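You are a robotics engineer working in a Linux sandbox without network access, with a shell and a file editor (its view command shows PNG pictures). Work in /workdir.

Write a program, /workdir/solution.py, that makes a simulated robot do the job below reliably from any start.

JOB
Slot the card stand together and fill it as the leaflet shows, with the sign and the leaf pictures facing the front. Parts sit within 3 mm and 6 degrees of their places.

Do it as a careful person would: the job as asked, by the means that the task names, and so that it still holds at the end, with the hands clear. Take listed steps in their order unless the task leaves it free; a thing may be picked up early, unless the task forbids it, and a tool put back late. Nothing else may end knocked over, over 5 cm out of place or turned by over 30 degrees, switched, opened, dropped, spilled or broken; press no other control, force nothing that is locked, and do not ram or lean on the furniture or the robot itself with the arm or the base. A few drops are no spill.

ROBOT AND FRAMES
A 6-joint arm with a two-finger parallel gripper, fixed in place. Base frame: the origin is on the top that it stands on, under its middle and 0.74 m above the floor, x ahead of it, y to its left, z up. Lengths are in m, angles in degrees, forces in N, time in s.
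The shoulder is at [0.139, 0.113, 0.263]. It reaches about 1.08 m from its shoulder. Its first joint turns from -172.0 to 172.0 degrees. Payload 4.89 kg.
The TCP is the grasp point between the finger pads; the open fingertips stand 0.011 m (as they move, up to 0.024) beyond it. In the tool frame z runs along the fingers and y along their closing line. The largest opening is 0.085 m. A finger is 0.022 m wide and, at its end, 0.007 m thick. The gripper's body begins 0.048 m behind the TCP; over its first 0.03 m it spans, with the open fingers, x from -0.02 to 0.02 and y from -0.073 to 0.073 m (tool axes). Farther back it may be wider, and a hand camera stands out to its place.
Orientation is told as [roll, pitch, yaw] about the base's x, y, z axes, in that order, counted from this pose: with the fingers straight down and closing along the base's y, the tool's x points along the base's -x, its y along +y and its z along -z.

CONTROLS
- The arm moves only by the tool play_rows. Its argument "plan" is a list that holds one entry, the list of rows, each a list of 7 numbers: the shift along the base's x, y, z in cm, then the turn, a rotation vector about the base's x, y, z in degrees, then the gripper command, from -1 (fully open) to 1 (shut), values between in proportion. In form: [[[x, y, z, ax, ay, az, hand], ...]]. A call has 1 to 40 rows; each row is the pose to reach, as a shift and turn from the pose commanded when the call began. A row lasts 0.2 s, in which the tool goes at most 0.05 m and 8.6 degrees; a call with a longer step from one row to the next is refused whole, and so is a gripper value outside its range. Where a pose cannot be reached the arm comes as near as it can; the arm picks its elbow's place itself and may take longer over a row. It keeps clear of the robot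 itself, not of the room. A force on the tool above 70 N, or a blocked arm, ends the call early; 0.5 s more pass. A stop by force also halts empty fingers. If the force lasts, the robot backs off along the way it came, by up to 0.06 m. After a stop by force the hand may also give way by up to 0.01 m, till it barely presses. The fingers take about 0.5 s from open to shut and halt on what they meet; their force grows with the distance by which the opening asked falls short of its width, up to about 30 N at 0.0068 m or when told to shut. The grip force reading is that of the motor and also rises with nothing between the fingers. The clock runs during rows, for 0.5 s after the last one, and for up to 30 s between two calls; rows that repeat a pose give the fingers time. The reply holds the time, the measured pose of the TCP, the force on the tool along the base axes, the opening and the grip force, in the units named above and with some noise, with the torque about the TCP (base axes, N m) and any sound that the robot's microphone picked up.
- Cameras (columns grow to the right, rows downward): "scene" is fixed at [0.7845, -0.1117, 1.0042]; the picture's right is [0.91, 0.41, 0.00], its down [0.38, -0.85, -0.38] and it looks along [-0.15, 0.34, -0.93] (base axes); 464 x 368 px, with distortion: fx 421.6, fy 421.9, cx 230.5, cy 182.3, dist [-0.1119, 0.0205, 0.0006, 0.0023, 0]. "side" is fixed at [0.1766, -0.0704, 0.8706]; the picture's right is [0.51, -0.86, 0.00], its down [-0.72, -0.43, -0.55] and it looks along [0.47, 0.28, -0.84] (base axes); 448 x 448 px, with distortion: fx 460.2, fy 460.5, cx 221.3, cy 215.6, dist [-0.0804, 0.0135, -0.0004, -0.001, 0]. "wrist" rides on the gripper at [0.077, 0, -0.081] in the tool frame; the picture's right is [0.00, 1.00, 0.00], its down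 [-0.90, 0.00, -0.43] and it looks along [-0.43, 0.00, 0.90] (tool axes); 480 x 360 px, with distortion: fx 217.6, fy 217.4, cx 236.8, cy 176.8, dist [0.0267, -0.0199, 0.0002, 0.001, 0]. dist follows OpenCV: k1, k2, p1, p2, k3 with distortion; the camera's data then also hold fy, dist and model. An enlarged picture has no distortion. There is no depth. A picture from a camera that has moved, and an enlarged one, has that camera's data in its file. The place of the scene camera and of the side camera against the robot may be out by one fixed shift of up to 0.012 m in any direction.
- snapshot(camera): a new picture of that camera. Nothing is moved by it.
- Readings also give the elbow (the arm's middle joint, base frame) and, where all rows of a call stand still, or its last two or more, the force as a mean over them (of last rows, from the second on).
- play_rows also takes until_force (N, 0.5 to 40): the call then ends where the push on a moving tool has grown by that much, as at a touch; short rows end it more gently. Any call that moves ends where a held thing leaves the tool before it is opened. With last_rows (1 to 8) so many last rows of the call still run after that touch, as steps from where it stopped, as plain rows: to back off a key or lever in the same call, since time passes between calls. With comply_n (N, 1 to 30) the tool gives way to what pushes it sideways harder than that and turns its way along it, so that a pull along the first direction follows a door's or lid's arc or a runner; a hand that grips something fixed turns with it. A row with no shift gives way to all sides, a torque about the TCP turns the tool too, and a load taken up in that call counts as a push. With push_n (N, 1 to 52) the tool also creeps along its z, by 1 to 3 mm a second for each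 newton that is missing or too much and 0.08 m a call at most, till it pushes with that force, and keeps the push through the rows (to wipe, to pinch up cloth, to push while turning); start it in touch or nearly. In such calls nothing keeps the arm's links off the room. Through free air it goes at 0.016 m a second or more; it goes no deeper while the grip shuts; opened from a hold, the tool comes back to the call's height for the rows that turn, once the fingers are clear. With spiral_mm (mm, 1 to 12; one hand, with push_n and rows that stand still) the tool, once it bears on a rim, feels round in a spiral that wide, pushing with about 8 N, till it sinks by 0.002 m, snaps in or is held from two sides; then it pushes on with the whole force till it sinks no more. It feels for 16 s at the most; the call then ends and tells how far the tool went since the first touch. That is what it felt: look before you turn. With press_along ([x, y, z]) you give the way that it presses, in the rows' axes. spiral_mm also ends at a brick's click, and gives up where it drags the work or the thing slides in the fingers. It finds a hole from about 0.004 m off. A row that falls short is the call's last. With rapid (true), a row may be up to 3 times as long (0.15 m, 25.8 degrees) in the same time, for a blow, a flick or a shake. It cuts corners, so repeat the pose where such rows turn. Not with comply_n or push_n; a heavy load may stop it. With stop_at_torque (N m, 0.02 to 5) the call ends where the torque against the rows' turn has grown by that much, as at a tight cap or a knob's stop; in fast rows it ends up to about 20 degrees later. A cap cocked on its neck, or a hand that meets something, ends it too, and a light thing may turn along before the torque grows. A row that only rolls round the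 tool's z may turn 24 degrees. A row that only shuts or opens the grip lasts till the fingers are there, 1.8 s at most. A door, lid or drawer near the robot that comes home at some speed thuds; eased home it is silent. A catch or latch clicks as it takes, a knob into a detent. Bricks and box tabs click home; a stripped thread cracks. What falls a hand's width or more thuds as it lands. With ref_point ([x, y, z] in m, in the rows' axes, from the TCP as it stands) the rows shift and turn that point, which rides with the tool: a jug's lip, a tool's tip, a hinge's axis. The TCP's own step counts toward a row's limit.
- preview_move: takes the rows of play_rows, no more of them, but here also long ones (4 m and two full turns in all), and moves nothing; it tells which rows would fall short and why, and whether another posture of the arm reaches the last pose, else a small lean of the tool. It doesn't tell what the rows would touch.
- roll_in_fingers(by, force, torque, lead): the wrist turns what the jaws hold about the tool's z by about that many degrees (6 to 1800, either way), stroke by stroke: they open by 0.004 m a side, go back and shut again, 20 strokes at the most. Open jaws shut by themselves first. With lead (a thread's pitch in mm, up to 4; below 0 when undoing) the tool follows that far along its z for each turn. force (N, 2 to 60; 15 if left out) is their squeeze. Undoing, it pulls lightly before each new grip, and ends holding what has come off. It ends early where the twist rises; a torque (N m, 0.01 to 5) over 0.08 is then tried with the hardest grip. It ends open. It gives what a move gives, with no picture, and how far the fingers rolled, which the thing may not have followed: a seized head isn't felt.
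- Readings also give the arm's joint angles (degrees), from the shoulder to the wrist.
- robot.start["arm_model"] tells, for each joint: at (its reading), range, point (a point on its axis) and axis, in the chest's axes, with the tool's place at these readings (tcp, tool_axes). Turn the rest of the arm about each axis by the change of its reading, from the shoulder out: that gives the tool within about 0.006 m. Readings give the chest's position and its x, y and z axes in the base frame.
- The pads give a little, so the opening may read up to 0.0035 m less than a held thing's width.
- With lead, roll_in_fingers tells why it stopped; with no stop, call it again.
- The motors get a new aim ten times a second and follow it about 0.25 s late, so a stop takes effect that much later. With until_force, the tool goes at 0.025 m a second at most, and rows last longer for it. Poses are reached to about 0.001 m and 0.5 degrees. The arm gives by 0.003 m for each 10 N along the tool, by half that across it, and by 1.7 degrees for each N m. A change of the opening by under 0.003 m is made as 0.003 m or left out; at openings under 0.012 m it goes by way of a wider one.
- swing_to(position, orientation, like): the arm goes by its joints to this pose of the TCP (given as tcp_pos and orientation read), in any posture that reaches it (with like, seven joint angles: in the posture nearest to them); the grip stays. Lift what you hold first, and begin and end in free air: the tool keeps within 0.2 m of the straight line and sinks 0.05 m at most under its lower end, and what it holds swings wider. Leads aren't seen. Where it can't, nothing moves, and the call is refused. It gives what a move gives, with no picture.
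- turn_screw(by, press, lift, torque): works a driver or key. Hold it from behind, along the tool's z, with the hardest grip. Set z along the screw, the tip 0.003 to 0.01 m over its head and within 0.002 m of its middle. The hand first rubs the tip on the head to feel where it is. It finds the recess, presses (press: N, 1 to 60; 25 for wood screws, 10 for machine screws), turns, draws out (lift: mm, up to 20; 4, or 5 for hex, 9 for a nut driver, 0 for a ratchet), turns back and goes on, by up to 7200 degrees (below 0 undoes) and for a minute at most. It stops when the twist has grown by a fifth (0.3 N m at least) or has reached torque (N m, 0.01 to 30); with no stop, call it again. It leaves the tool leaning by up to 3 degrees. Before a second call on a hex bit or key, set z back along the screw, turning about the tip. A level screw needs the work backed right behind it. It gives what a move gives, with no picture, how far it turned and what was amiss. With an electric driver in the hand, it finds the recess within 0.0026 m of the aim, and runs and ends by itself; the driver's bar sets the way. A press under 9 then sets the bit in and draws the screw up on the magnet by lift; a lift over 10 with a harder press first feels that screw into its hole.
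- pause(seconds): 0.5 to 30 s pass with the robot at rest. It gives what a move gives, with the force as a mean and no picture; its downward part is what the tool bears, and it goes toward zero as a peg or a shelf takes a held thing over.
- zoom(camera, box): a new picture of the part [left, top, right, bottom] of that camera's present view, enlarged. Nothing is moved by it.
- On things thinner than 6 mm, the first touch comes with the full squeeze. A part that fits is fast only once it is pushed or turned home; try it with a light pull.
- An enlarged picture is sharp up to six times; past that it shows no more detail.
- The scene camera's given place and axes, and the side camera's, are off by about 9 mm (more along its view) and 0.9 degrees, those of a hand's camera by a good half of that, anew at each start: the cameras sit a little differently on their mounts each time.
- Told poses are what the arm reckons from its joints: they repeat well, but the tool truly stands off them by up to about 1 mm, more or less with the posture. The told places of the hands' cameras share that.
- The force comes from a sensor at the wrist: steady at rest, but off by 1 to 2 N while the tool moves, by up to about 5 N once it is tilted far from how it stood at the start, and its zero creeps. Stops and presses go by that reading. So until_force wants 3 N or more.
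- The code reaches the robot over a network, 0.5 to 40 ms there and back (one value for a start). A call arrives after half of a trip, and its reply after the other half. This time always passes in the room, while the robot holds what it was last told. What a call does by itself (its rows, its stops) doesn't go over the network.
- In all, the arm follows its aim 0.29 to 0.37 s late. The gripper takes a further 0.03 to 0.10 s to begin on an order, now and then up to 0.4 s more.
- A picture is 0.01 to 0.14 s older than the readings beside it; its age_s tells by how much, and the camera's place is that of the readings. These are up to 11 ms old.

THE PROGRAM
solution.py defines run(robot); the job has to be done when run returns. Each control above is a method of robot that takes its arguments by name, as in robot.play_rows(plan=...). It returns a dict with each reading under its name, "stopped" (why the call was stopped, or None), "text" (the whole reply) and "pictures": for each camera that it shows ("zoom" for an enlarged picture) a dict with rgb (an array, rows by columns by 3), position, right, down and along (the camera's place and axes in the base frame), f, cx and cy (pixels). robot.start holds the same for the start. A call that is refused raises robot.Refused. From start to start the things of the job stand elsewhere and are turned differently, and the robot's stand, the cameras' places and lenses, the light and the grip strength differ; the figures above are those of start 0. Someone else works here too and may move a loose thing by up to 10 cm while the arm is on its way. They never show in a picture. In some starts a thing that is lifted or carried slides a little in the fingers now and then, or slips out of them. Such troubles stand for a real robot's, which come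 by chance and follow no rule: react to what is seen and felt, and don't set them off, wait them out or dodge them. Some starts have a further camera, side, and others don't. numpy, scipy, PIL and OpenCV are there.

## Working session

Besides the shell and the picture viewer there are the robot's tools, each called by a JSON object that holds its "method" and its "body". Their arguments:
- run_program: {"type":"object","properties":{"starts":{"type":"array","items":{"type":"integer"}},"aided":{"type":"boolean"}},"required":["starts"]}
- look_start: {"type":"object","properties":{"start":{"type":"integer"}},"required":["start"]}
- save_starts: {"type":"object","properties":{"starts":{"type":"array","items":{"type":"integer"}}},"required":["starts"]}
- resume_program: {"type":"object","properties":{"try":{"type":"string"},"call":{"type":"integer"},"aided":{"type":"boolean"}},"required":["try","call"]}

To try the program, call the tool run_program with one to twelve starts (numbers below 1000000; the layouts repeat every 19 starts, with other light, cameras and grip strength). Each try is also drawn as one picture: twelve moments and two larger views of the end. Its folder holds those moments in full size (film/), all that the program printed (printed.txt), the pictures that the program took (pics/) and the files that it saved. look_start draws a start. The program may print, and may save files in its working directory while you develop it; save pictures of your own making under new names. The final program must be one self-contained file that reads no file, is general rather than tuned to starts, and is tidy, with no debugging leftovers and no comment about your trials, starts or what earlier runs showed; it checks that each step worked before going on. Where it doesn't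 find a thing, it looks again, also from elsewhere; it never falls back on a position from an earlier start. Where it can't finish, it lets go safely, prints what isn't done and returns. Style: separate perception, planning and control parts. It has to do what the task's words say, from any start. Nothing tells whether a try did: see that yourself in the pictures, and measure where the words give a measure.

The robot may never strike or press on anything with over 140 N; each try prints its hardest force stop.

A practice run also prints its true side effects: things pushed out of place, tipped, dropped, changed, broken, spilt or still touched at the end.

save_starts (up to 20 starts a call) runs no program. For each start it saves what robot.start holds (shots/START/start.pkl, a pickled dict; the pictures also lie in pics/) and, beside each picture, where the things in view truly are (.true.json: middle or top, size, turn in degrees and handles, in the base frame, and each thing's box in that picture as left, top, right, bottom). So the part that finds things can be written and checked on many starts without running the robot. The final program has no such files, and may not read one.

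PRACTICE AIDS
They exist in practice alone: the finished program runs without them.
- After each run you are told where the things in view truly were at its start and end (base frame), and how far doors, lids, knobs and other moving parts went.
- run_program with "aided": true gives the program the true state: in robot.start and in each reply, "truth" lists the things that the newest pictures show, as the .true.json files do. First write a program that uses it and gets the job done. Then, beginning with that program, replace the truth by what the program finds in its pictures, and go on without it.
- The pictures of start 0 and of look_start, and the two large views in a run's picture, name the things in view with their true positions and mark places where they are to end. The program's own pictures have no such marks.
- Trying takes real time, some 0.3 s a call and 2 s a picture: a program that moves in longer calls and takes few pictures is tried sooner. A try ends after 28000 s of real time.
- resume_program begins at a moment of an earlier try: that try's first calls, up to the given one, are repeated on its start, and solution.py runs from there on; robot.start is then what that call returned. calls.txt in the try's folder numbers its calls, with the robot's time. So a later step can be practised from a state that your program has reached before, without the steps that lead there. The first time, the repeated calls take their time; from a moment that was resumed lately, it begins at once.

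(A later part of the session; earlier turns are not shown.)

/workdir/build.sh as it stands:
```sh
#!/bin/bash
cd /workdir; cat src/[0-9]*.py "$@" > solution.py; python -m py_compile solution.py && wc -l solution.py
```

```bash
cd /workdir && head -c 28000 src/5_plan.py
```

```text
# ======================================================================================
# Planning
# ======================================================================================

class Kinematics:
    """The arm's joints, as told by the robot's own model of them."""
    TURNING = [0, 1, 3, 4, 5, 6]
    ELBOW_BEND = 14 * DEG, 154 * DEG
    WRIST_BEND = 20 * DEG, 160 * DEG

    def __init__(self, start):
        model = start["arm_model"]
        chest = pose(start["chest position"])
        chest[:3, :3] = np.array(start["chest axes"]).T
        self.zero = DEG * np.array(model["at"])[self.TURNING]
        self.limits = DEG * np.array(model["range"])[self.TURNING] + [3 * DEG, -3 * DEG]
        self.limits[2] = self.ELBOW_BEND
        self.most_roll = DEG * (model["range"][-1][1] - 1.5)
        self.limits[4:] = self.WRIST_BEND, (-np.inf, np.inf)
        self.points = apply(chest, model["point"])[self.TURNING]
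        self.axes = unit(np.array(model["axis"])[self.TURNING] @ chest[:3, :3].T)
        self.tool = pose(start["tcp_pos"]) @ orientation_of(start)

    def forward(self, joints):
        """The tool's pose, and a point on each joint's axis with that axis."""
        frame, points, axes = np.eye(4), [], []
        for point, axis, angle in zip(self.points, self.axes, joints - self.zero):
            points.append(apply(frame, point))
            axes.append(frame[:3, :3] @ axis)
            frame = frame @ pose(point, axis * angle) @ pose(-point)
        return frame @ self.tool, np.array(points), np.array(axes)

    def solve(self, goal):
        """The joints that reach a tool pose in the arm's working posture, or None."""
        joints = self.zero
        for _ in range(20):
            tool, points, axes = self.forward(joints)
            error = np.concatenate([goal[:3, 3] - tool[:3, 3], 0.3 * turn_of(goal @ inverse(tool))])
            if np.linalg.norm(error) < 0.3 * MM:
                joints = np.append(joints[:5], (joints[5] + np.pi) % (2 * np.pi) - np.pi)
                return joints if abs(joints[5]) < self.most_roll else None
            slopes = np.hstack([np.cross(axes, tool[:3, 3] - points), 0.3 * axes]).T
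            change = np.linalg.solve(slopes.T @ slopes + 1e-5 * np.eye(6), slopes.T @ error)
            joints = np.clip(joints + change / max(1, abs(change).max() / 0.5), *self.limits.T)
        return None

    def body(self, joints):
        """Centres and radii of balls that cover the forearm, the wrist and the hand's body."""
        tool, points, axes = self.forward(joints)
        elbow, wrist, bend, roll = points[2:]
        down = unit(roll - bend)
        links = [(elbow, wrist, 0.042),
                 (wrist - 0.02 * unit(bend - wrist), bend, 0.043),
                 (bend - 0.02 * down, roll, 0.043),
                 (roll, apply(tool, [0, 0, -0.11]), 0.043),
                 (apply(tool, [0, 0, -0.11]), apply(tool, [0, 0, -0.085]), 0.038),
                 (apply(tool, [0.04, 0, -0.11]), apply(tool, [0.083, 0, -0.093]), 0.024)]
        centres, radii = [], []
        for start, end, radius in links:
            count = 2 + int(np.linalg.norm(end - start) / 0.025)
            centres.append(np.linspace(start, end, count))
            radii.append(np.full(count, radius))
        return np.concatenate(centres), np.concatenate(radii)


def orientation_of(reading):
    turn = Rotation.from_euler("xyz", reading["orientation"], degrees=True).as_rotvec()
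    return pose(turn=turn) @ FINGERS_DOWN


def hand_pose(position, yaw, lean=0.0):
    """The tool with its camera toward `yaw + 180 degrees`, its fingers leaning toward `yaw`."""
    return pose(position, [0, 0, yaw]) @ pose(turn=[0, -lean, 0]) @ FINGERS_DOWN


def viewpoint(target, distance, yaw, lean=0.0, above_axis=0.0):
    """The tool pose whose camera sees the target from that distance, by an angle above its axis."""
    tool = hand_pose([0, 0, 0], yaw, lean)
    slant = CAMERA_SLANT - above_axis
    sight = CAMERA_PLACE + distance * np.array([-np.sin(slant), 0, np.cos(slant)])
    return shifted(tool, target - apply(tool, sight))


def path_poses(start, waypoints, step, turn_step):
    """Poses along straight lines through the waypoints, no farther apart than the steps."""
    poses = []
    for goal in waypoints:
        distance, angle = gap(start, goal)
        count = int(np.ceil(max(distance / step, angle / turn_step, 1e-6)))
        poses += [blend(start, goal, k / count) for k in range(1, count + 1)]
        start = goal
    return poses


def viewpoints(kinematics, target, heading, choices, above_axis=9 * DEG):
    """Those viewpoints that the arm reaches, out of (distance, yaw from heading, lean) in degrees."""
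    tools = (viewpoint(target, distance, heading + yaw * DEG, lean * DEG, above_axis)
             for distance, yaw, lean in choices)
    return [tool for tool in tools if kinematics.solve(tool) is not None]


def lifted(kinematics, tool, height):
    """A tool pose raised to at least that height, or as far as the arm reaches."""
    tools = (raised(tool, lift) for lift in np.arange(height - tool[2, 3], 0, -8 * MM))
    return next((higher for higher in tools if kinematics.solve(higher) is not None), tool)


def hand_outline(opening, load):
    """The outermost points of the hand and of its load, in the tool's frame."""
    return np.vstack([finger_hulls(opening).reshape(-1, 3), CAMERA_CORNER, load])


def route(kinematics, start, goal, outline, skyline):
    """Waypoints that lead up, across and down, turning the tool the way that the joints allow.

    The outline is given in the tool's frame. Its points cross at the heights that `skyline` gives them.
    """
    ends = [kinematics.solve(frame) for frame in (start, goal)]
    waypoints = []
    for share in np.linspace(0, 1, max(5, int(gap(start, goal)[0] / (35 * MM)))):
        tool = blend(start, goal, share)
        if 0 < share < 1 and all(joints is not None for joints in ends):
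            tool[:3, :3] = kinematics.forward(ends[0] + share * (ends[1] - ends[0]))[0][:3, :3]
        waypoints.append(lifted(kinematics, tool, np.max(skyline(apply(tool, outline)) - outline @ tool[2, :3])))
    return waypoints + [goal]


# ======================================================================================
# Planning: grasps, and moves that stand a fallen part up
# ======================================================================================

STAND_OFF, HOVER, RELEASE = 60 * MM, 35 * MM, 10 * MM
LEANS, MOST_SLANT = np.array([0, 8, -8, 15, -15, 22, -22, 30, -30, 45, -45, 60, -60]) * DEG, 76 * DEG
POKES = [pose(turn=[roll, -lean, 0]) @ hand_pose([0, 0, 0], yaw)
         for roll, lean in DEG * np.array([(0, 0), (0, 12), (0, -12), (20, 0), (-20, 0), (0, 24), (0, 36), (0, 48)])
         for yaw in np.arange(0, 360, 30) * DEG]
OVERLAPS = np.array([3, 4.3, 5.3, 9, 14]) * MM
UPRIGHT = [np.eye(4)]
ON_END = [pose(turn=[0, way * np.pi / 2, 0]) for way in (-1, 1)]
FLAT = [pose(turn=[way * np.pi / 2, 0, 0]) for way in (-1, 1)]
BOARD_CELL = 4 * MM
BOARD_CELLS = [np.arange(low, high, BOARD_CELL) for low, high in zip(BOARD_LOW, BOARD_HIGH)]


@dataclass(eq=False)
class Grasp:
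    tool: np.ndarray  # in the part's frame
    width: float  # between the pads once they hold it
    opening: float  # between them on the way there

    @property
    def by_faces(self):
        return abs(self.tool[1, 1]) > 0.9


def pinch(site, width, leeway, yaw, lean):
    """The grasp that closes along a site's y, with a fingertip's corner down at the site's level."""
    tips = hand_pose([0, 0, FINGER_WIDTH / 2 * abs(np.sin(lean))], yaw, lean)
    return Grasp(backed_off(site @ tips, fingertip(width)), width, min(width + leeway, FULL_OPENING))


@lru_cache
def seat_grasps(kind):
    """Grasps by the faces from above, with which a part can go into the stand; the squarest first."""
    x, z = kind.pinch
    choices = grid(np.array([0, 8, 14, 19, 23, 26, 30]) * DEG, steps(36 * MM, 12 * MM), [0, np.pi])
    choices = choices[np.argsort(abs(choices) @ [1 / (8 * DEG), 1 / (14 * MM), 0.01])]
    grasps = (pinch(pose([x + offset, 0, z]), kind.size[1], 22 * MM, yaw, lean) for lean, offset, yaw in choices)
    return [grasp for grasp in grasps if grip_area(kind, grasp) > 200 * MM ** 2]


def face_grasps(kind):
    """Grasps by the faces from all round the outline: deep ones, and shallow ones for narrow gaps."""
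    rim = spread_out(kind.outline(1), 34)
    for depth, leeway in np.array([[18, 20], [8, 8]]) * MM:
        for point, outward in zip(rim.points * [1, 0, 1], rim.normals[:, 0]):
            site = pose_from(point - depth * outward, [0, 1, 0], outward)
            yield from (pinch(site, kind.size[1], leeway, yaw, lean) for lean in LEANS for yaw in (0, np.pi))


@lru_cache
def opposite_edges(kind):
    """Pairs of points across which the jaws reach: their middle, the way across, and the span."""
    rim, pairs = kind.outline(1), []
    points, normals = rim.points * [1, 0, 1], rim.normals[:, 0]
    for i, j in zip(*np.nonzero(np.triu(normals @ normals.T < -0.99))):
        span, middle = (points[i] - points[j]) @ normals[i], (points[i] + points[j]) / 2
        if (abs((points[i] - points[j]) @ rim.tangents[i]) < 3 * MM and 15 * MM < span < FULL_OPENING - 6 * MM
                and all(np.linalg.norm(middle - other) > 6 * MM for other, _, _ in pairs)):
            pairs.append((middle, normals[i], span))
    return pairs


def edge_grasps(kind, frame):
    """Grasps on opposite edges of a part that lies at this pose, square to it or nearer to level."""
    up, thickness = frame[2, :3], kind.size[1]
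    top = np.array([0, np.copysign(1, up[1]), 0])
    for middle, across, span in opposite_edges(kind):
        rising = across * np.copysign(1, across @ up)
        tilt = np.arctan2(rising @ up, top @ up)
        for roll in np.arange(0, min(tilt + 7 * DEG, 31 * DEG), 15 * DEG):
            closing, outward = np.cos(roll) * rising - np.sin(roll) * top, np.sin(roll) * rising + np.cos(roll) * top
            width = span * np.cos(roll) + thickness * np.sin(roll)
            shoulder = (thickness * top - span * rising) @ outward / 2
            for overlap, lean, yaw in itertools.product(OVERLAPS, LEANS, (0, np.pi)):
                site = pose_from(middle + (shoulder - overlap) * outward, closing, outward)
                yield pinch(site, width, 12 * MM, yaw, lean)


def grip_area(kind, grasp):
    """The lesser of the two pads' areas of contact."""
    cell = 1.5 * MM
    pad = grid(steps(FINGER_WIDTH / 2 - cell, cell), [grasp.width / 2 - 0.7 * MM],
               fingertip(grasp.width) - np.arange(cell / 2, 34 * MM, cell))
    return min((kind.shape.solid.clearance(apply(grasp.tool, pad * [1, side, 1])) < 0).sum()
               for side in (-1, 1)) * cell ** 2


def slant(tool):
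    """The angle of the fingers from straight down."""
    return np.arccos(np.clip(-tool[2, 2], -1, 1))


def tipping(kind, grasp, frame):
    """How hard a part that is left standing on the board is tipped as the opening fingers draw back."""
    tool = frame @ grasp.tool
    drawback = (fingertip(grasp.width) - fingertip(grasp.width + MM)) / MM
    height = (apply(tool, [0, 0, fingertip(grasp.width)]) - apply(frame, kind.corners))[:, 2].max()
    standing = abs(frame[2, 1]) < 0.5
    return standing * drawback * abs(tool[:3, 2] @ frame[:3, 1]) / max(height, 20 * MM) * PLY / kind.size[1]


class Room:
    """Tells where the arm can take or leave a part without touching anything else."""

    def __init__(self, kinematics, bench, part, *ignored):
        self.kinematics, self.bench, self.part, self.kind = kinematics, bench, part, part.kind
        self.things = bench.things(part, *ignored)
        self.leaflet = LEAFLET_ZONE.at(bench.mat)
        self.crossing = bench.top() + HOVER

    def above_floor(self, tool, *openings):
        return all(self.bench.altitudes(apply(tool, finger_hulls(opening)), -10 * MM).min() > 0.2 * MM
                   for opening in openings)

    @staticmethod
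    def hand_clear(tool, opening, things, margin=0.2 * MM):
        corners, points = finger_hulls(opening).reshape(-1, 3), apply(inverse(tool), things.points)
        near = points[((points > corners.min(0) - margin) & (points < corners.max(0) + margin)).all(1)]
        return (finger_solid(opening).clearance(near).min(initial=1) > margin
                and things.solid.clearance(apply(tool, corners)).min() > margin)

    def arm_clear(self, tool, things):
        joints = self.kinematics.solve(tool)
        if joints is None:
            return False
        centres, radii = self.kinematics.body(joints)
        room = np.min([Solid.union([things.solid, self.leaflet]).clearance(centres),
                       centres[:, 2] - self.bench.floor - 25 * MM], 0)
        return (room > radii + 3 * MM).all()

    def allows(self, frame, grasp):
        """Whether the hand gets to and from the part at this pose, both with it and without it."""
        tool = frame @ grasp.tool
        everything = Shape.union([self.things, self.kind.shape.at(frame)])
        away = backed_off(tool, STAND_OFF)
        empty = [backed_off(tool, share * STAND_OFF) for share in (0, 0.2, 0.5, 1)] + [raised(away, 50 * MM)]
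        return (slant(tool) < MOST_SLANT and self.above_floor(tool, grasp.width, grasp.opening)
                and not any(np.less(gap(tool, tried), [radius, 10 * DEG]).all() for tried, radius in self.bench.foiled)
                and self.hand_clear(grasp.tool, grasp.opening, self.kind.shape, 2 * MM)
                and all(self.hand_clear(each, grasp.opening, everything) for each in empty)
                and all(self.hand_clear(raised(tool, lift * MM), grasp.width, self.things) for lift in (0, 20, 50))
                and all(self.arm_clear(each, everything) for each in (tool, away, raised(tool, HOVER))))

    def passes(self, frame, place, grasp):
        """Whether the part, and the hand that has it, get across from above one pose to above another."""
        held = inverse(grasp.tool)
        outline = hand_outline(grasp.width, apply(held, self.kind.corners))
        start, goal = (raised(each @ grasp.tool, HOVER) for each in (frame, place))
        waypoints = route(self.kinematics, start, goal, outline, lambda _: self.crossing)
        return all(self.things.solid.clearance(apply(tool @ held, self.kind.shape.points[::3])).min() > 8 * MM
                   and self.hand_clear(tool, grasp.width, self.things)
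                   for tool in path_poses(waypoints[0], waypoints[1:-1], 15 * MM, 10 * DEG))

    def seat_grasp(self, frame):
        """A grasp with which the part goes straight from this pose to its seat, or None."""
        above = raised(self.bench.base @ self.part.seat, self.kind.entry)
        return next((grasp for grasp in seat_grasps(self.kind)
                     if self.seats(grasp) and self.allows(frame, grasp) and self.passes(frame, above, grasp)), None)

    @lru_cache(maxsize=200)
    def seats(self, grasp):
        """Whether the hand can put the part in its seat with this grasp, and let go."""
        tool = self.bench.base @ self.part.seat @ grasp.tool
        return (self.hand_clear(tool, self.kind.size[1] + RELEASE, self.things)
                and all(self.arm_clear(raised(tool, lift), self.things) for lift in (0, self.kind.entry + HOVER)))

    def resting(self, attitude, yaw=0.0):
        """The part's pose on the middle of the board, in the mat's frame."""
        turned = pose(turn=[0, 0, yaw]) @ pose(turn=turn_of(attitude)) @ pose(-self.kind.middle)
        return raised(turned, -apply(turned, self.kind.corners)[:, 2].min())

    @cached_property
    def leeway(self):
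        """For each cell of the board, the distance to the nearest thing as seen from above."""
        cells = apply(self.bench.mat, grid(*BOARD_CELLS, [20 * MM]))
        distances, _ = KDTree(self.things.points[:, :2]).query(cells[:, :2])
        return (distances * (self.things.solid.clearance(cells) > 0)).reshape(len(BOARD_CELLS[0]), -1)

    @lru_cache(maxsize=20)
    def vacancies(self, attitude):
        """Poses at which the part, turned by this vector, has room on the board even if it topples.

        The roomy ones come first, in a mixed order so that the first few differ.
        """
        spots, frames, rooms = grid(*(cells[::2] for cells in BOARD_CELLS)), [], []
        for yaw in np.arange(0, 360, 30) * DEG:
            frame = self.resting(pose(turn=attitude), yaw)
            body = apply(frame, np.vstack([self.kind.shape.points[::3], face_points(self.kind)[0][::23]]))[:, :2]
            toppled = np.outer([-1, 1], frame[:2, 1]) * apply(frame, self.kind.middle)[2]
            low, high = (spots + extreme(np.vstack([body, toppled]), 0) for extreme in (np.min, np.max))
            inset = np.minimum(low - BOARD_LOW, BOARD_HIGH - high).min(1)
            cells = np.round((spots[inset > 5 * MM, None] + body - BOARD_LOW) / BOARD_CELL).astype(int)
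            rooms.append(np.minimum(self.leeway[cells[..., 0], cells[..., 1]].min(1), inset[inset > 5 * MM] + 5 * MM))
            frames += [self.bench.mat @ shifted(frame, [*spot, 0]) for spot in spots[inset > 5 * MM]]
        rooms = np.concatenate(rooms)
        merits = (rooms > 9 * MM) * (np.minimum(rooms, 25 * MM) + 3 * MM * np.random.default_rng(0).random(len(rooms)))
        return best_distinct(np.array(frames), merits, 140, 50 * MM, 20 * DEG)

    def on_board(self, attitude):
        return self.vacancies(tuple(turn_of(attitude)))

    def in_holders(self, attitude):
        """Poses at which the part stands in an empty holder of its kind."""
        frames = (frame @ pose(turn=[0, 0, yaw]) @ attitude for kind, frame in self.bench.holders
                  if kind is self.kind for yaw in (0, np.pi))
        return [frame for frame in frames if self.things.solid.clearance(apply(frame, self.kind.shape.points)).min() > 0]

    def options(self, frame, attitudes):
        """Pairs of a grasp at this pose and an attitude to leave the part in, the safest first."""
        rated = []
        for grasp in itertools.chain(face_grasps(self.kind), edge_grasps(self.kind, frame)):
            tool = frame @ grasp.tool
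            ends = [(self.bench.mat @ self.resting(attitude), attitude) for attitude in attitudes
                    if max(slant(tool), slant(attitude @ grasp.tool)) < MOST_SLANT]
            ends = [(end, attitude) for end, attitude in ends if self.above_floor(end @ grasp.tool, grasp.width)]
            area = grip_area(self.kind, grasp) if ends and self.above_floor(tool, grasp.width) else 0
            if area > 18 * MM ** 2:
                lever = np.linalg.norm(apply(grasp.tool, [0, 0, fingertip(grasp.width)]) - self.kind.middle)
                cost = 8 * MM / np.sqrt(area) * (1.5 + lever / (40 * MM)) + slant(tool) ** 2
                rated += [(cost + slant(end @ grasp.tool) ** 2 + tipping(self.kind, grasp, end) ** 2, grasp, attitude)
                          for end, attitude in ends]
        return ((grasp, attitude) for _, grasp, attitude in sorted(rated, key=lambda entry: entry[0])
                if self.allows(frame, grasp))

    def moves(self, frame, attitudes, places):
        """Pairs of a grasp at this pose and one of the places for an attitude, with no place twice."""
        offered = []
        for grasp, attitude in itertools.islice(self.options(frame, attitudes), 24):
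            fresh = (place for place in places(attitude) if not any(np.allclose(place, other) for other in offered))
            for place in itertools.islice((place for place in fresh if self.allows(place, grasp)), 12):
                if self.passes(frame, place, grasp):
                    offered.append(place)
                    yield grasp, place

    def move(self, frame, attitudes, useful=lambda place: True, places=None):
        moves = itertools.islice(self.moves(frame, attitudes, places or self.on_board), 30)
        return next((move for move in moves if useful(move[1])), None)

    def stand_up(self, frame):
        """A move that leaves the part upright and ready to be taken to its seat, or None.

        A side hardly stands on its tapered tabs, so it goes into a holder where that can be done.
        """
        return ((self.kind is SIDE and self.move(frame, UPRIGHT, self.seat_grasp, self.in_holders))
                or self.move(frame, UPRIGHT, self.seat_grasp))

    def rear_up(self, frame):
        """A move that stands the part up, or else on an end from which it can be stood up; or None."""
        return self.stand_up(frame) or self.move(frame, ON_END if self.kind.symmetric else ON_END[1:], self.stand_up)

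    def progress(self, frame):
        """A move that rears the part up, or else makes that easier; or None."""
        def elsewhere(place):
            return np.linalg.norm(apply(place, self.kind.middle) - apply(frame, self.kind.middle)) > 50 * MM

        return (self.rear_up(frame) or self.move(frame, FLAT, self.rear_up)
                or self.move(frame, FLAT, elsewhere) or self.move(frame, [frame], elsewhere))

    def free_run(self, frame, direction):
        """How far the part can slide that way without meeting anything or nearing the board's rim."""
        shape, middle = self.kind.shape.at(frame), apply(frame, self.kind.middle)
        least = min(self.things.clearance(shape), 0) - 1.5 * MM
        inset = min(self.bench.insets(middle), 60 * MM) - 1 * MM
        for distance in np.arange(4, 65, 4) * MM:
            if (self.things.clearance(shape.at(pose(distance * direction))) < least
                    or self.bench.insets(middle + distance * direction) < inset):
                return max(distance - 8 * MM, 0)
        return distance

    def slides(self, frame):
        """Shifts that the part has room for, those that bring it farthest into the open first."""
        points = apply(frame, self.kind.shape.points)
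        directions = [self.bench.mat[:3, :2] @ [np.cos(turn), np.sin(turn)] for turn in np.arange(0, 360, 22.5) * DEG]
        shifts = [direction * self.free_run(frame, direction) for direction in directions]

        def gain(shift):
            room = np.minimum(self.things.solid.clearance(points + shift), self.bench.insets(points + shift))
            return np.minimum(room, 30 * MM).mean() + np.linalg.norm(shift) / 10

        return sorted((shift for shift in shifts if np.linalg.norm(shift) > 15 * MM), key=gain, reverse=True)

    def push(self, frame, shift):
        """The tool's poses before and after its shut fingers slide the part by that much, or None."""
        points, middle, along = apply(frame, self.kind.shape.points), apply(frame, self.kind.middle), unit(shift)
        aside = abs((points - middle) @ np.cross(along, [0, 0, 1]))
        everything = Shape.union([self.things, self.kind.shape.at(frame)])
        for depth, slope, poke in itertools.product(np.array([5, 2, -1.5]) * MM, (0.3, -0.3), POKES):
            contact = points[(points @ (along + [0, 0, slope]) + (aside > 10 * MM)).argmin()]
            tool = self.bench.mat @ poke
            tip = np.append(apply(tool, [0, 0, fingertip(0)])[:2], apply(tool, finger_hulls(0))[..., 2].min())
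            start = shifted(tool, contact - 20 * MM * along - [0, 0, depth] - tip)
            path = [shifted(start, share * (shift + 10 * MM * along)) for share in np.linspace(0, 1, 7)]
            descent = [raised(start, share * STAND_OFF) for share in (0, 0.25, 0.5, 1)]
            if (all(self.hand_clear(tool, 0, everything, 1.5 * MM) for tool in descent)
                    and all(self.above_floor(tool, 0) and self.hand_clear(tool, 0, self.things) for tool in path)
                    and all(self.arm_clear(tool, everything) for tool in (path[0], path[-1], descent[-1]))):
                return path[0], path[-1]
        return None

    def shove(self, frame):
        """A push after which the part can be grasped, or else one that brings it into the open; or None."""
        fallback = None
        for shift in self.slides(frame):
            push = self.push(frame, shift)
            if push and any(self.options(shifted(frame, shift), FLAT)):
                return push
            fallback = fallback or push
        return fallback


def neighbours(bench, part, within):
    """The loose parts that are this close to a part, the nearest first."""
    shape = part.shape.at(part.pose)
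    gaps = {other: shape.clearance(other.shape.at(other.pose)) for other in bench.parts
            if other is not part and other not in bench.placed and other.pose is not None}
    return sorted((other for other in gaps if gaps[other] < within), key=gaps.get)


def clearing_move(kinematics, bench, part, others):
    """A move that takes one of these other parts well away from a part: (thing, grasp, place), or None."""
    for other in others:
        room = Room(kinematics, bench, other)
        move = room.move(other.pose, UPRIGHT + FLAT, lambda place: gap(place, part.pose)[0] > 0.2)
        if move:
            return other, *move
    return None


def next_move(kinematics, bench, part):
    """What to move for a part that can't go straight to its seat: (thing, grasp, place), or None.

    The thing is the part itself if the hand can get at it, or else the neighbour that is in the way.
    """
    def hinders(other):
        freed = Room(kinematics, bench, part, other)
        return freed.seat_grasp(part.pose) or freed.progress(part.pose)

    move = Room(kinematics, bench, part).progress(part.pose)
    if move:
        return part, *move
    return clearing_move(kinematics, bench, part, filter(hinders, neighbours(bench, part, 60 * MM)[:2]))


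def stand_hinders(kinematics, bench, part):
    """Whether the arm would get at a part if the last few rails and boxes were off the stand again."""
    tallest = [other for other in bench.placed[-4:] if other.kind is not SIDE]
    return bool(tallest and Room(kinematics, bench, part, *tallest).progress(part.pose))


def unwedging(bench, part):
    """The turn that squares up a plate which hangs askew on the stand, and would lift the stand along."""
    frame, stand = part.pose, bench.frame().solid.at(bench.base)
    points = apply(frame, part.shape.points)
    touching = points[stand.clearance(points) < 2 * MM]
    if not len(touching) or abs(frame[2, 1]) > 0.25:
        return np.eye(4)
    tilt = (np.arctan2(frame[2, 0], frame[2, 2]) + np.pi / 4) % (np.pi / 2) - np.pi / 4
    pivot = touching[touching[:, 2].argmax()]
    turn = pose(pivot, tilt * frame[:3, 1]) @ pose(-pivot)
    turned = apply(turn, points)
    free = min(stand.clearance(turned).min(), turned[:, 2].min() - bench.floor) > -2.5 * MM
    return turn if free else np.eye(4)


def way_out(bench, part, tool, width):
    """Waypoints by which the hand that has just closed on a part frees it and lifts it a little."""
    things, turn = bench.things(part), unwedging(bench, part)
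    points, tool = apply(turn @ part.pose, part.shape.points[::2]), turn @ tool
    least = min(things.solid.clearance(points).min(), 0) - 1.5 * MM

    def clear(slide):
        path = np.vstack([np.linspace(0, slide, 6), slide + np.outer(np.arange(3, 48, 3) * MM, [0, 0, 1])])
        return (all(things.solid.clearance(points + shift).min() > least for shift in path)
                and (not slide.any() or Room.hand_clear(shifted(tool, slide), width, things)))

    slides = (np.array([distance * np.cos(heading), distance * np.sin(heading), 2 * MM])
              for distance, heading in grid(np.array([8, 15, 25, 40, 60, 90]) * MM, np.arange(0, 360, 22.5) * DEG))
    slid = shifted(tool, next(filter(clear, itertools.chain([np.zeros(3)], slides)), np.zeros(3)))
    return tool, slid, raised(slid, HOLDER_HEIGHT + 8 * MM)
```

```bash
cd /workdir && tail -c +28001 src/5_plan.py; cat src/6_control.py
```

```text
# ======================================================================================
# Control: the arm and its camera
# ======================================================================================

class Setback(Exception):
    """A step didn't work, and may work when it is begun anew."""


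class Arm:
    """Moves the tool by poses in the base frame and keeps the newest reading."""
    MOST_ROWS = 40

    def __init__(self, robot):
        self.robot = robot
        self.kinematics = Kinematics(robot.start)
        self.reading = robot.start
        self.opening = self.width

    @property
    def tool(self):
        return pose(self.reading["tcp_pos"]) @ orientation_of(self.reading)

    @property
    def width(self):
        return self.reading["width"]

    def play(self, poses, **options):
        """Play the poses as rows. Returns whether they ran to their end."""
        command = float(np.clip(1 - 2 * self.opening / FULL_OPENING, -1, 1))
        start = self.tool
        for first in range(0, len(poses), self.MOST_ROWS):
            chunk = poses[first:first + self.MOST_ROWS]
            rows = [[*(100 * (goal[:3, 3] - start[:3, 3])).tolist(),
                     *(turn_of(goal @ inverse(start)) / DEG).tolist(), command] for goal in chunk]
            self.reading = self.robot.play_rows(plan=[rows], **options)
            if self.reading["stopped"]:
                return False
            start = chunk[-1]
        return True

    def move(self, *waypoints, step=30 * MM):
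        """Move through free air."""
        poses = path_poses(self.tool, waypoints, step, 6 * DEG)
        if not self.play(poses + poses[-1:]):
            raise Setback(self.reading["stopped"])

    def feel(self, goal, force, step=4 * MM):
        """Move slowly toward a pose. Returns whether the tool met something on the way."""
        poses = path_poses(self.tool, [goal], step, 3 * DEG)
        return not self.play(poses + poses[-1:], until_force=force)

    def travel(self, goal, skyline, load):
        """Go to a pose, crossing with the hand and the points of its load above a skyline."""
        self.move(*route(self.kinematics, self.tool, goal, hand_outline(self.opening, load), skyline))

    def set_opening(self, opening):
        self.opening = opening
        self.play([self.tool] * 3)


class Eyes:
    """Takes pictures with the hand camera, and knows how that camera sits on the tool."""

    def __init__(self, robot, arm):
        self.robot, self.arm = robot, arm
        self.sample = robot.start["pictures"]["wrist"]
        self.told = inverse(arm.tool) @ told_pose(self.sample)
        self.camera = self.told

    def view_of(self, picture, load=Solid()):
        """The tool's position is taken from the arm's reading, its turn from the finer camera data."""
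        tool = told_pose(picture) @ inverse(self.told)
        tool[:3, 3] = self.arm.tool[:3, 3]
        return View(picture, tool, self.camera, Solid.union([finger_solid(self.arm.width), load]))

    def expected(self):
        """The camera as it now stands, without a new picture."""
        return View(self.sample, self.arm.tool, self.camera, finger_solid(self.arm.width))

    def look(self):
        return self.view_of(self.robot.snapshot(camera="wrist")["pictures"]["wrist"])

    def look_at(self, points, margin=15, load=Solid()):
        """A picture that is enlarged as far as these points, with a margin in pixels, allow.

        `load` is a held solid in the tool's frame, past which the camera has to look.
        """
        view = self.expected()
        pixels = np.clip(view.project(points), 0, view.size)
        low, high = pixels.min(0) - margin, pixels.max(0) + margin
        size = view.size * np.clip(((high - low) / view.size).max(), 1 / 5, 0.95)
        corner = np.clip((low + high - size) / 2, 0, view.size - size)
        box = np.r_[corner, corner + size].round().astype(int).tolist()
        return self.view_of(self.robot.zoom(camera="wrist", box=box)["pictures"]["zoom"], load)

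    def look_at_ends(self, shape):
        """Enlarged pictures of a held plate's ends, with room for it to have slid in the fingers."""
        local = shape.at(inverse(self.arm.tool))
        shown = self.expected().in_sight(shape) & (local.directions == 1)
        ends = [shape.points[shown & side] for side in (local.points[:, 0] > 0, local.points[:, 0] <= 0)]
        return [self.look_at(np.vstack([end, end - [0, 0, 20 * MM]]), 28) for end in ends if len(end)] or [self.look()]
```

```bash
cd /workdir && cat src/7_job.py
```

```text
# ======================================================================================
# Control: the job
# ======================================================================================

class Impasse(Exception):
    """The job can't go on."""


class Job:
    STEPS, ATTEMPTS, MOVES = 27, 14, 8
    FIRST_HEIGHT = 0.32
    CALIBRATION_VIEWS = [(0.27, 0, 0), (0.27, 0, 25), (0.27, 90, 25), (0.24, 90, -10), (0.27, 45, 20)]
    SIDES = [[(yaw, lean) for yaw in (75, 60, 45, 30) for lean in (10, 22, 32)],
             [(yaw, lean) for yaw in (5, -20) for lean in (10, 22, 32)],
             [(40, -14), (40, -4), (115, 10), (-50, 15), (40, 42)]]
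    OVER_THE_KIT = [(-0.24, -0.02, 0.04), (0.24, -0.02, 0.04), (0, -0.05, 0.04), (0, 0.03, 0.15)]
    AROUND_THE_KIT = [(x, y, 0.04) for y in (0.15, -0.2) for x in (-0.25, 0.25)]
    PUSHES = [(0, 10, 2 * MM), (0, 16, 6 * MM), (2 * MM, 10, 6 * MM), (-2 * MM, 10, 6 * MM)]

    def __init__(self, robot):
        self.robot = robot
        self.arm = Arm(robot)
        self.eyes = Eyes(robot, self.arm)
        self.bench = Bench()
        self.home = self.arm.tool
        self.load = None  # the part in the fingers
        self.grasp = None  # how it was taken
        self.held = None  # its pose in the tool's frame
        self.refusals = 0  # how often it didn't go in since it was taken

    def load_points(self):
        return np.zeros((0, 3)) if self.load is None else apply(self.held, self.load.shape.points[::2])

    def load_solid(self):
        return Solid() if self.load is None else self.load.shape.solid.at(self.held)

    def go(self, goal):
        height = self.FIRST_HEIGHT if self.bench.base is None else self.bench.top() + HOVER
        self.arm.travel(goal, lambda _: height, self.load_points())

    def viewpoints(self, target, choices):
        return viewpoints(self.arm.kinematics, target, yaw_of(self.bench.mat), choices)

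    def room(self, part):
        return Room(self.arm.kinematics, self.bench, part)

    # Finding things

    def likely_spots(self):
        """Places to look for the base: those that the fixed cameras suggest, then all in reach."""
        for camera in ("scene", "side"):
            if camera in self.robot.start["pictures"]:
                picture = self.robot.snapshot(camera=camera)["pictures"][camera]
                yield from (spot[:3, 3] for spot in spot_base(self.bench.base_shape, View(picture)))
        for radius, heading in grid([0.72, 0.47], steps(60 * DEG, 20 * DEG)):
            yield np.array([radius * np.cos(heading), radius * np.sin(heading), 10 * MM])

    def find_base(self):
        for spot in self.likely_spots():
            heading = np.arctan2(spot[1], spot[0])
            for tool in viewpoints(self.arm.kinematics, spot, heading, [(0.36, 0, 10), (0.36, 0, 25)])[:1]:
                self.go(tool)
                fit = find_stand(self.bench, [self.eyes.look()], pose(spot), 0.15, UNCALIBRATED)
                if fit:
                    self.bench.base = self.bench.mat = levelled(fit.pose)
                    return
        raise Setback("the base wasn't found")

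    def calibrate(self):
        """Find how the hand camera sits by looking at the base from several sides."""
        bench, sightings, views = self.bench, [], []
        for tool in self.viewpoints(apply(bench.base, [0, 0, BASE_HEIGHT]), self.CALIBRATION_VIEWS):
            self.go(tool)
            view = self.eyes.look_at(apply(bench.base, bench.base_shape.points), margin=22)
            fit = find_stand(bench, [view], bench.base, 0.04, UNCALIBRATED)
            if not fit:
                raise Setback("the base wasn't where it had been")
            sightings.append(fit.pose)
            views.append(view)
        if len(views) < 3:
            raise Setback("the base is out of reach")
        camera, fit = calibrate(bench.base_shape, views, sightings)
        if fit.support < 0.9:
            raise Setback("the views of the base don't agree")
        self.eyes.camera, bench.base, bench.mat = camera, fit.pose, fit.pose

    def look_around(self, points, distance, sides):
        """Views of these points from those sides that the arm reaches, with the fingers kept above the kit."""
        target, views = (points.min(0) + points.max(0)) / 2, []
        distance = max(distance, self.bench.top() + 0.15 - target[2]) + 0.06 * (self.load is not None)
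        for side in sides:
            for tool in self.viewpoints(target, [(distance, yaw, lean) for yaw, lean in side])[:1]:
                self.go(tool)
                views.append(self.eyes.look_at(points, 8, self.load_solid()))
        return views

    def look_closely(self, part, frame):
        ahead = (yaw_of(frame @ pose(turn=[0, 0, np.pi / 2])) - yaw_of(self.bench.mat)) / DEG
        front = [(ahead + aside, lean) for lean in (15, 0) for aside in (0, 30, -30)] if part.printed else []
        return self.look_around(apply(frame, part.kind.corners), 0.25, self.SIDES + [front])

    def lookouts(self, hints=()):
        """Level poses to search around, with views of each; those near the hinted positions first."""
        mat = self.bench.mat
        hinted = [(*apply(inverse(mat), hint)[:2], 0.04) for hint in hints]
        inner = sorted(self.OVER_THE_KIT, key=lambda spot: math.dist(spot[:2], hinted[0][:2]) if hinted else 0)
        for x, y, height in inner[:2] + hinted + inner[2:] + self.AROUND_THE_KIT:
            place = mat @ pose([x, y, 0])
            views = self.look_around(apply(place, grid([-0.14, 0.14], [-0.13, 0.13], [height])), 0.36, self.SIDES)
            if len(views) > 1:
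                yield place, views

    def survey(self):
        self.find_base()
        self.calibrate()
        bench = self.bench
        for count, (place, views) in enumerate(self.lookouts(), 1):
            bench.first_views += views
            for part in bench.parts:
                if part.pose is None:
                    part.pose = find_delivered(bench, part, views, place)
                    if part.pose is not None:
                        bench.holders.append((part.kind, levelled(part.pose)))
            if count >= len(self.OVER_THE_KIT) and all(part.pose is not None for part in bench.parts):
                return

    def lose(self, part, *positions):
        """Forget where a part is, and note where to look for it first."""
        part.hints = [*positions, apply(part.pose, part.kind.middle)]
        part.pose = None

    def search(self, part):
        fits = []
        for place, views in self.lookouts(part.hints):
            fit = find_fallen(self.bench, part, views, place)
            fit = fit and refit_fallen(self.bench, part, fit.pose, self.look_closely(part, fit.pose))
            if fit:
                fits.append(fit)
                if fit.merit > CONVINCING:
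                    break
        if not fits:
            raise Impasse(f"the {part.name} wasn't found")
        part.pose, part.hints = max(fits, key=lambda each: each.merit).pose, []

    def sight_stand(self):
        """Measure the stand from where the hand is. Returns whether it showed where it had been."""
        bench = self.bench
        view = self.eyes.look_at(apply(bench.base, bench.frame().points), 8, self.load_solid())
        fit = find_stand(bench, [view], bench.base, 0)
        if fit:
            bench.base = levelled(fit.pose)
        return fit is not None

    def search_stand(self):
        bench = self.bench
        for place, views in self.lookouts([bench.base[:3, 3]]):
            fit = find_stand(bench, views, place, LOOKOUT_REACH)
            if fit:
                bench.base = levelled(fit.pose)
                return
        raise Impasse("the stand wasn't found")

    # Taking and leaving parts

    def holds(self):
        return self.load is not None and -4 * MM < self.arm.width - self.grasp.width < 2.5 * MM

    def foiled(self, tool, reason, radius=8 * MM):
        """The setback at a tool pose near which no grasp shall be planned again."""
        self.bench.foiled.append((tool, radius))
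        return Setback(reason)

    def approach(self, goal, near):
        """Go to a pose near the goal, and check that the arm got there."""
        self.go(near)
        if gap(self.arm.tool, near)[0] > 5 * MM:
            raise self.foiled(goal, "the arm fell short", 40 * MM)

    def pick(self, part, grasp):
        arm, goal = self.arm, part.pose @ grasp.tool
        arm.opening = grasp.opening
        self.approach(goal, backed_off(goal, STAND_OFF))
        views = [self.eyes.look_at(apply(part.pose, part.kind.corners))]
        fit = fit_resting(part.shape, part.pose, views, IN_A_HOLDER, self.bench.things(part).solid)
        if fit.support < 0.7:
            self.lose(part)
            raise self.foiled(goal, f"the {part.name} wasn't where it had been")
        part.pose = fit.pose
        goal = part.pose @ grasp.tool
        arm.move(backed_off(goal, 45 * MM))
        if arm.feel(goal, 8, step=5 * MM) and gap(arm.tool, goal)[0] > 3 * MM:
            arm.move(backed_off(goal, STAND_OFF))
            self.lose(part)
            raise self.foiled(goal, f"the fingers met something at the {part.name}")
        arm.move(goal)
        arm.set_opening(0)
        held = inverse(arm.tool) @ part.pose
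        self.load, self.grasp, self.held, self.refusals = part, grasp, pinched(held) if grasp.by_faces else held, 0
        if not self.holds():
            raise self.foiled(goal, f"the fingers missed the {part.name}")
        arm.move(*way_out(self.bench, part, arm.tool, grasp.width), step=8 * MM)

    def let_go(self):
        arm = self.arm
        arm.set_opening(min(max(arm.width, self.grasp.width) + RELEASE, FULL_OPENING))
        self.load = None
        arm.move(backed_off(arm.tool, STAND_OFF / 2), raised(backed_off(arm.tool, STAND_OFF / 2), STAND_OFF / 2))

    def measure_load(self):
        views = self.eyes.look_at_ends(self.load.shape.at(self.arm.tool @ self.held))
        fit = fit_held(self.load, self.held, views)
        if fit.support > 0.6 and (self.grasp.by_faces or gap(fit.pose, self.held)[1] > 3 * DEG):
            self.held = fit.pose

    def close_in(self, goal):
        """Come to just above a pose in short moves, each of which takes out the error of the last."""
        for above in np.array([12, 7, 4, 2.5]) * MM:
            if self.arm.feel(raised(goal, above), 8, step=5 * MM):
                return

    def set_down(self, place):
        """Leave the load at this pose. Where it bears too high, as on a holder, try a little aside."""
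        arm, part = self.arm, self.load
        self.approach(place @ self.grasp.tool, raised(place @ inverse(self.held), HOVER))
        self.measure_load()
        goal = place @ inverse(self.held)
        for aside in np.array([0, 1, -1, 2, -2]) * MM:
            target = shifted(goal, aside * place[:3, 1])
            self.close_in(raised(target, HOLDER_HEIGHT + 2 * MM))
            if not arm.feel(raised(target, 4 * MM), 4, step=5 * MM):
                arm.feel(raised(target, -12 * MM), 4, step=1 * MM)
            if arm.tool[2, 3] < goal[2, 3] + 12 * MM:
                break
        part.pose = place
        self.let_go()
        fit = refit_fallen(self.bench, part, place, self.look_closely(part, place))
        if fit is None:
            self.lose(part)
            raise Setback(f"the {part.name} didn't stay as it was set down")
        part.pose = fit.pose

    def put_aside(self):
        """Set the load down on a free spot, upright if that can be done."""
        room, grasp = self.room(self.load), replace(self.grasp, tool=inverse(self.held))
        attitudes = UPRIGHT + FLAT + ON_END + [self.arm.tool @ self.held]
        places = [place for attitude in attitudes for place in room.on_board(attitude)]
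        places = (room.in_holders(np.eye(4)) if self.load.kind is SIDE else []) + places
        place = next((place for place in places if room.allows(place, grasp)), None)
        if place is None:
            raise Impasse(f"there is no room to set the {self.load.name} down")
        self.set_down(place)

    def shove(self, part, start, end):
        """Slide a part with the shut fingers."""
        arm = self.arm
        arm.opening = 0
        self.go(raised(start, STAND_OFF))
        self.lose(part)
        if not arm.feel(start, 6, step=5 * MM):
            arm.feel(end, 8)
        arm.move(raised(blend(arm.tool, start, 0.1), STAND_OFF))

    def improve(self, part):
        """Bring a part a step nearer to being ready: move it, shove it, or make room round it."""
        kinematics, bench = self.arm.kinematics, self.bench
        move = next_move(kinematics, bench, part)
        push = None if move else self.room(part).shove(part.pose)
        if not (move or push):
            move = clearing_move(kinematics, bench, part, neighbours(bench, part, 0.1))
        if move:
            thing, grasp, place = move
            self.pick(thing, grasp)
            self.set_down(place)
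        elif push:
            self.shove(part, *push)
        elif stand_hinders(kinematics, bench, part):
            self.persist(self.take_off, bench.unplace(bench.placed[-1]))
        else:
            raise Impasse(f"the hand can't get at the {part.name}")

    def fetch(self, part):
        """Make a part ready to go to its seat, and take it unless others have to go on first."""
        for _ in range(self.MOVES):
            for lost in self.bench.parts:
                if lost.pose is None and (lost is part or lost.hints):
                    self.search(lost)
            if self.bench.is_seated(part, part.pose):
                return
            grasp = self.room(part).seat_grasp(part.pose)
            if grasp:
                if part is self.bench.due:
                    self.pick(part, grasp)
                return
            self.improve(part)
        raise Setback(f"the {part.name} isn't upright yet")

    # Putting parts on the stand

    def seat_tool(self):
        """The tool's pose at which the load is in its seat."""
        return self.bench.base @ self.load.seat @ inverse(self.held)

    def hover_tool(self):
        return raised(self.seat_tool(), self.load.kind.entry + HOVER)

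    def cross(self):
        """Bring the load by a low way to above its seat, higher than anything on the stand."""
        drop = -(self.load_points() @ self.seat_tool()[2, :3]).min()
        goal = lifted(self.arm.kinematics, self.hover_tool(), self.bench.top() + HOVER + drop)
        self.arm.travel(goal, partial(self.bench.skyline, self.load), self.load_points())

    def carry(self):
        """Bring the load close over its seat, and measure it and the stand from the same spot."""
        self.cross()
        if not self.sight_stand():
            self.search_stand()
            self.cross()
        self.arm.move(self.hover_tool())
        self.measure_load()
        self.sight_stand()

    def insert(self):
        """Lower the load until it bears. Where that is too high, push harder, then a little aside."""
        arm, part, goal = self.arm, self.load, self.seat_tool()
        self.refusals += 1
        self.close_in(raised(goal, part.kind.entry))
        for aside, force, tolerance in self.PUSHES:
            target = shifted(goal, aside * (self.bench.base @ part.seat)[:3, 0])
            if aside:
                arm.feel(raised(target, arm.tool[2, 3] - goal[2, 3] + 3 * MM), 8)
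            if not self.holds():
                raise Setback(f"the {part.name} slipped out")
            bears = arm.feel(raised(target, -16 * MM), force, step=3 * MM)
            if bears and arm.tool[2, 3] < goal[2, 3] + tolerance:
                return
        arm.move(raised(arm.tool, part.kind.entry), step=8 * MM)
        raise Setback(f"the {part.name} didn't go in")

    def sits(self, part, views):
        """Whether a part is in its seat; where these views leave a doubt, look closely from several sides."""
        seat = self.bench.base @ part.seat
        return seems_seated(self.bench, part, views) or seems_seated(self.bench, part, self.look_closely(part, seat))

    def confirm(self, part):
        part.pose = self.bench.base @ part.seat
        if not self.sits(part, [self.eyes.look_at(apply(part.pose, part.kind.corners))]):
            self.lose(part)
            raise Setback(f"the {part.name} isn't in its place")

    def tidy_hand(self, part):
        """After a setback, keep hold only of this part, and only in a grip that may yet seat it."""
        if self.load is not None and not self.holds():
            self.lose(self.load, self.arm.tool[:3, 3])
            self.let_go()
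        if self.load is not None and not (self.load is part and self.grasp.by_faces and self.refusals < 2
                                          and slant(inverse(self.held)) < 45 * DEG):
            self.put_aside()

    def install(self, part):
        self.tidy_hand(part)
        if self.load is None:
            self.fetch(part)
        if self.load is part:
            self.carry()
            self.insert()
            self.let_go()
            self.confirm(part)
        if part is self.bench.due:
            self.bench.placed.append(part)

    def take_off(self, part):
        """Take a part that was put on the stand off again, and leave it on the board."""
        self.tidy_hand(None)
        if part.pose is None:
            self.search(part)
        if self.bench.is_seated(part, part.pose):
            grasp = self.room(part).seat_grasp(part.pose)
            if grasp is None:
                raise Impasse(f"the hand can't get at the {part.name}")
            self.pick(part, grasp)
            self.put_aside()

    def review(self):
        """The first box on the finished stand that has been knocked out of its seat, or None."""
        bench = self.bench
        points = apply(bench.base, np.vstack([part.shape.at(part.seat).points for part in bench.parts]))
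        views = self.look_around(points, 0.3, self.SIDES)
        fit = find_stand(bench, views, bench.base, 0)
        if fit is None:
            self.search_stand()
            raise Setback("the stand wasn't where it had been")
        bench.base = levelled(fit.pose)
        return next((part for part in bench.parts if not part.kind.slotted and not self.sits(part, views)), None)

    def persist(self, step, *arguments):
        """Do a step, and begin it anew after each setback."""
        for _ in range(self.ATTEMPTS):
            try:
                return step(*arguments)
            except (Setback, self.robot.Refused) as setback:
                print(f"Setback: {setback}")
        raise Impasse("there were too many setbacks")

    def withdraw(self):
        """Set down what is still in the fingers, if need be on the spot, and take the hand away."""
        troubles = Setback, Impasse, self.robot.Refused
        with contextlib.suppress(*troubles):
            if self.holds():
                self.put_aside()
        with contextlib.suppress(*troubles):
            if self.holds():
                self.arm.feel(raised(self.arm.tool, self.bench.floor - self.arm.tool[2, 3]), 4)
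                self.let_go()
            self.go(self.home)

    def build(self):
        """Put the parts on in their order. Where one ends out of place, go back to it and on from there."""
        bench = self.bench
        for _ in range(self.STEPS):
            if bench.due:
                self.persist(self.install, bench.due)
                continue
            amiss = self.persist(self.review)
            if amiss is None:
                return
            print(f"Setback: the {amiss.name} was knocked out of its place")
            while bench.placed[-1] is not amiss:
                self.persist(self.take_off, bench.unplace(bench.placed[-1]))
            self.lose(bench.unplace(amiss))
        raise Impasse("the parts didn't stay in their places")

    def run(self):
        bench = self.bench
        try:
            self.persist(self.survey)
            self.build()
        except Impasse as impasse:
            left = ", ".join(part.name for part in bench.parts if part not in bench.placed)
            print(f"Stopped, because {impasse}. Not in place: {left}.")
        finally:
            self.withdraw()


def run(robot):
    Job(robot).run()
```

```bash
cd /workdir && ./build.sh && python - <<'E'
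import ast,re,collections
s=open('solution.py').read()
t=ast.parse(s)
names=collections.Counter()
for n in ast.walk(t):
    if isinstance(n,ast.Name) and isinstance(n.ctx,ast.Load): names[n.id]+=1
    if isinstance(n,ast.Attribute) and isinstance(n.ctx,ast.Load): names[n.attr]+=1
defs=[]
for n in ast.walk(t):
    if isinstance(n,(ast.FunctionDef,ast.ClassDef)): defs.append((n.name,n.lineno))
    if isinstance(n,ast.Name) and isinstance(n.ctx,ast.Store): defs.append((n.id,n.lineno))
    if isinstance(n,ast.Attribute) and isinstance(n.ctx,ast.Store): defs.append((n.attr,n.lineno))
    if isinstance(n,(ast.Import,ast.ImportFrom)):
        for a in n.names: defs.append((a.asname or a.name,n.lineno))
print([d for d in defs if names[d[0]]==0 and not d[0].startswith('_')])
for f in ast.walk(t):
    if isinstance(f,ast.FunctionDef):
        used={n.id for n in ast.walk(f) if isinstance(n,ast.Name) and isinstance(n.ctx,ast.Load)}
        for a in f.args.args:
            if a.arg not in used and a.arg not in('self','cls'): print('unused arg',f.name,a.arg)
        for n in ast.walk(f):
            if isinstance(n,ast.Name) and isinstance(n.ctx,ast.Store) and n.id not in used and n.id!='_': print('unused local',f.name,n.id)
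for i,l in enumerate(s.splitlines(),1):
    if len(l)>120: print(i,len(l),l.strip()[:60])
print(re.findall(r'.*(?:open\(|truth|pickle|imwrite|start \d|trial).*',s))
E
cat rec.py; ls runs | tail -20
```

```text
2297 solution.py
[]
unused local body axes
881 121 normals = (np.cos(angles)[:, None, None] * runs[0] + np.sin(
882 126 misses = np.maximum(view.edge_misses(pixels, normals), view.
1574 121 return [frame for frame in frames if self.things.solid.clear
[]


# ---- development recorder ----
import pickle as _pk, time as _tm, traceback as _tb
_LOG=[]; _TR=open('trace.txt','w')
np.set_printoptions(precision=2,suppress=True,linewidth=200)
def _f(T): return str(np.r_[T[:3,3]*1000,turn_of(T)/DEG])
def _t(*a): print(f'[{len(_LOG)-1}]',*a,file=_TR,flush=True)
class _Rec:
    def __init__(s, robot):
        s._r=robot; s.start=robot.start; s.Refused=robot.Refused; _LOG.append(('start',{},robot.start))
    def __getattr__(s,n):
        def call(**k):
            r=getattr(s._r,n)(**k); _LOG.append((n,k,r))
            if r.get('stopped') and 'as much as was asked' not in r['stopped']: _t('   STOP',r['stopped'][:150],r.get('tcp_pos'),r.get('force'),r.get('width'))
            for key in r:
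                if 'sound' in key or 'hear' in key: _t('   SOUND',key,r[key])
            return r
        return call
def _wrap(owner,name,post=None,pre=None):
    d=globals() if owner is None else None
    if (name not in d) if owner is None else not hasattr(owner,name): return
    fn=d[name] if owner is None else getattr(owner,name)
    def w(*a,**k):
        c=pre(*a,**k) if pre else None
        try: r=fn(*a,**k)
        except Exception as e:
            _t(name,'RAISED',repr(e)); raise
        if post: post(r,c,*a,**k)
        return r
    if owner is None: d[name]=w
    else: setattr(owner,name,w)
def _ff(f): return 'None' if f is None else f'{f.support:.2f}/{f.count}/{f.merit:.0f}'
_wrap(None,'calibrate',lambda r,c,*a:(np.save('cal.npy',[r[0],r[1].pose]),_t('calibrate',(r[0][:3,3]*1000).round(1),_f(r[1].pose),_ff(r[1]))))
_wrap(None,'find_stand',lambda r,c,b,v,near,ext,*a,**k:_t('  stand',ext,_ff(r),'' if r is None else _f(inverse(near)@r.pose)))
_wrap(None,'fit_held',lambda r,c,p,h,v:_t('  held',_ff(r),len(v),_f(inverse(h)@r.pose)))
def _rel(b,T): return 'None' if T is None else _f(inverse(b.base)@T)
def _att(k,T): return f'c={apply(T,k.middle)*1000} up={T[2,:3]} yaw={yaw_of(T)/DEG:.0f}'
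_wrap(None,'find_delivered',lambda r,c,b,p,*a:r is not None and _t('delivered',p.name,_rel(b,r)))
for _n in ('find_fallen','refit_fallen'): _wrap(None,_n,(lambda n:lambda r,c,b,p,*a:(_t('  ',n,p.name,_ff(r),'' if r is None else _att(p.kind,r.pose),f'{_tm.process_time()-c:.0f}s')))(_n),lambda b,p,*a:(_dump(b,p,a),_tm.process_time())[1])
_DUMP=[]
def _dump(b,p,a):
    _DUMP.append(dict(i=len(_LOG)-1,base=b.base,poses=[q.pose for q in b.parts],placed=len(b.placed),homes=[([SIDE,RAIL,BOX].index(k),T) for k,T in b.holders],part=b.parts.index(p),arg=[x for x in a if isinstance(x,np.ndarray)]))
_wrap(None,'next_move',lambda r,c,k,b,p:_t('  MOVE',None if r is None else (r[0].name,'faces' if r[1].by_faces else 'edges',round(r[1].width*1000),'slants',round(slant(r[0].pose@r[1].tool)/DEG),round(slant(r[2]@r[1].tool)/DEG),'area',round(grip_area(r[0].kind,r[1])*1e6),_att(r[0].kind,inverse(b.base)@r[2])),f'{_tm.process_time()-c:.0f}s'),lambda k,b,p:(_dump(b,p,()),_tm.process_time())[1])
_wrap(Job,'pick',lambda r,c,j,p,g:_t('  picked w',j.arm.width,_f(inverse(c)@p.pose)),lambda j,p,g:(_t('==',p.name,(g.tool[:3,3]*1000).round(),round(slant(g.tool)/DEG)),p.pose)[1])
_wrap(Job,'insert',lambda r,c,j:_t('  insert',len(_LOG)-c,_f(inverse(j.bench.base@j.load.seat)@j.arm.tool@j.held),j.arm.reading['force']),lambda j:len(_LOG))
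_wrap(None,'seems_seated',lambda r,c,b,p,v:_t('  seated',r,len(v)))
_wrap(Room,'shove',lambda r,c,*a:_t('  SHOVE',None if r is None else (_f(r[0]),(r[1]-r[0])[:3,3]*1000)))
_wrap(Job,'let_go',None,lambda j:_t('  let go',j.arm.width,'' if j.load is None else _att(j.load.kind,j.arm.tool@j.held),j.arm.reading['force']))
_fs=fit_resting
def fit_resting(*a,**k):
    import sys
    r=_fs(*a,**k); n=sys._getframe(1).f_code.co_name
    if n not in('<listcomp>','fit_all'): _t('    fit',n,_ff(r),_f(inverse(a[1])@r.pose) if n=='seems_seated' else '')
    return r
for _n in ('install','survey','take_off'): _wrap(Job,_n)
_wrap(Job,'review',lambda r,c,j:_t('REVIEW',r and r.name),lambda j:(_t('review begins'),np.save('endbase.npy',j.bench.base)))
_run=run
def run(robot):
    r=_Rec(robot); t=_tm.process_time()
    try: _run(r)
    except Exception: _t(_tb.format_exc()); print(_tb.format_exc()[-400:])
    finally:
        _pk.dump(_LOG,open('log.pkl','wb')); _pk.dump(_DUMP,open('dump.pkl','wb')); print('cpu',round(_tm.process_time()-t),'calls',len(_LOG))
029_start59
030_start60
030_start61
030_start62
030_start63
031_start64
031_start65
031_start66
031_start67
031_start68
031_start69
032_start70
032_start71
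032_start72
032_start73
033_start72
034_start74
034_start75
034_start77
034_start78
```

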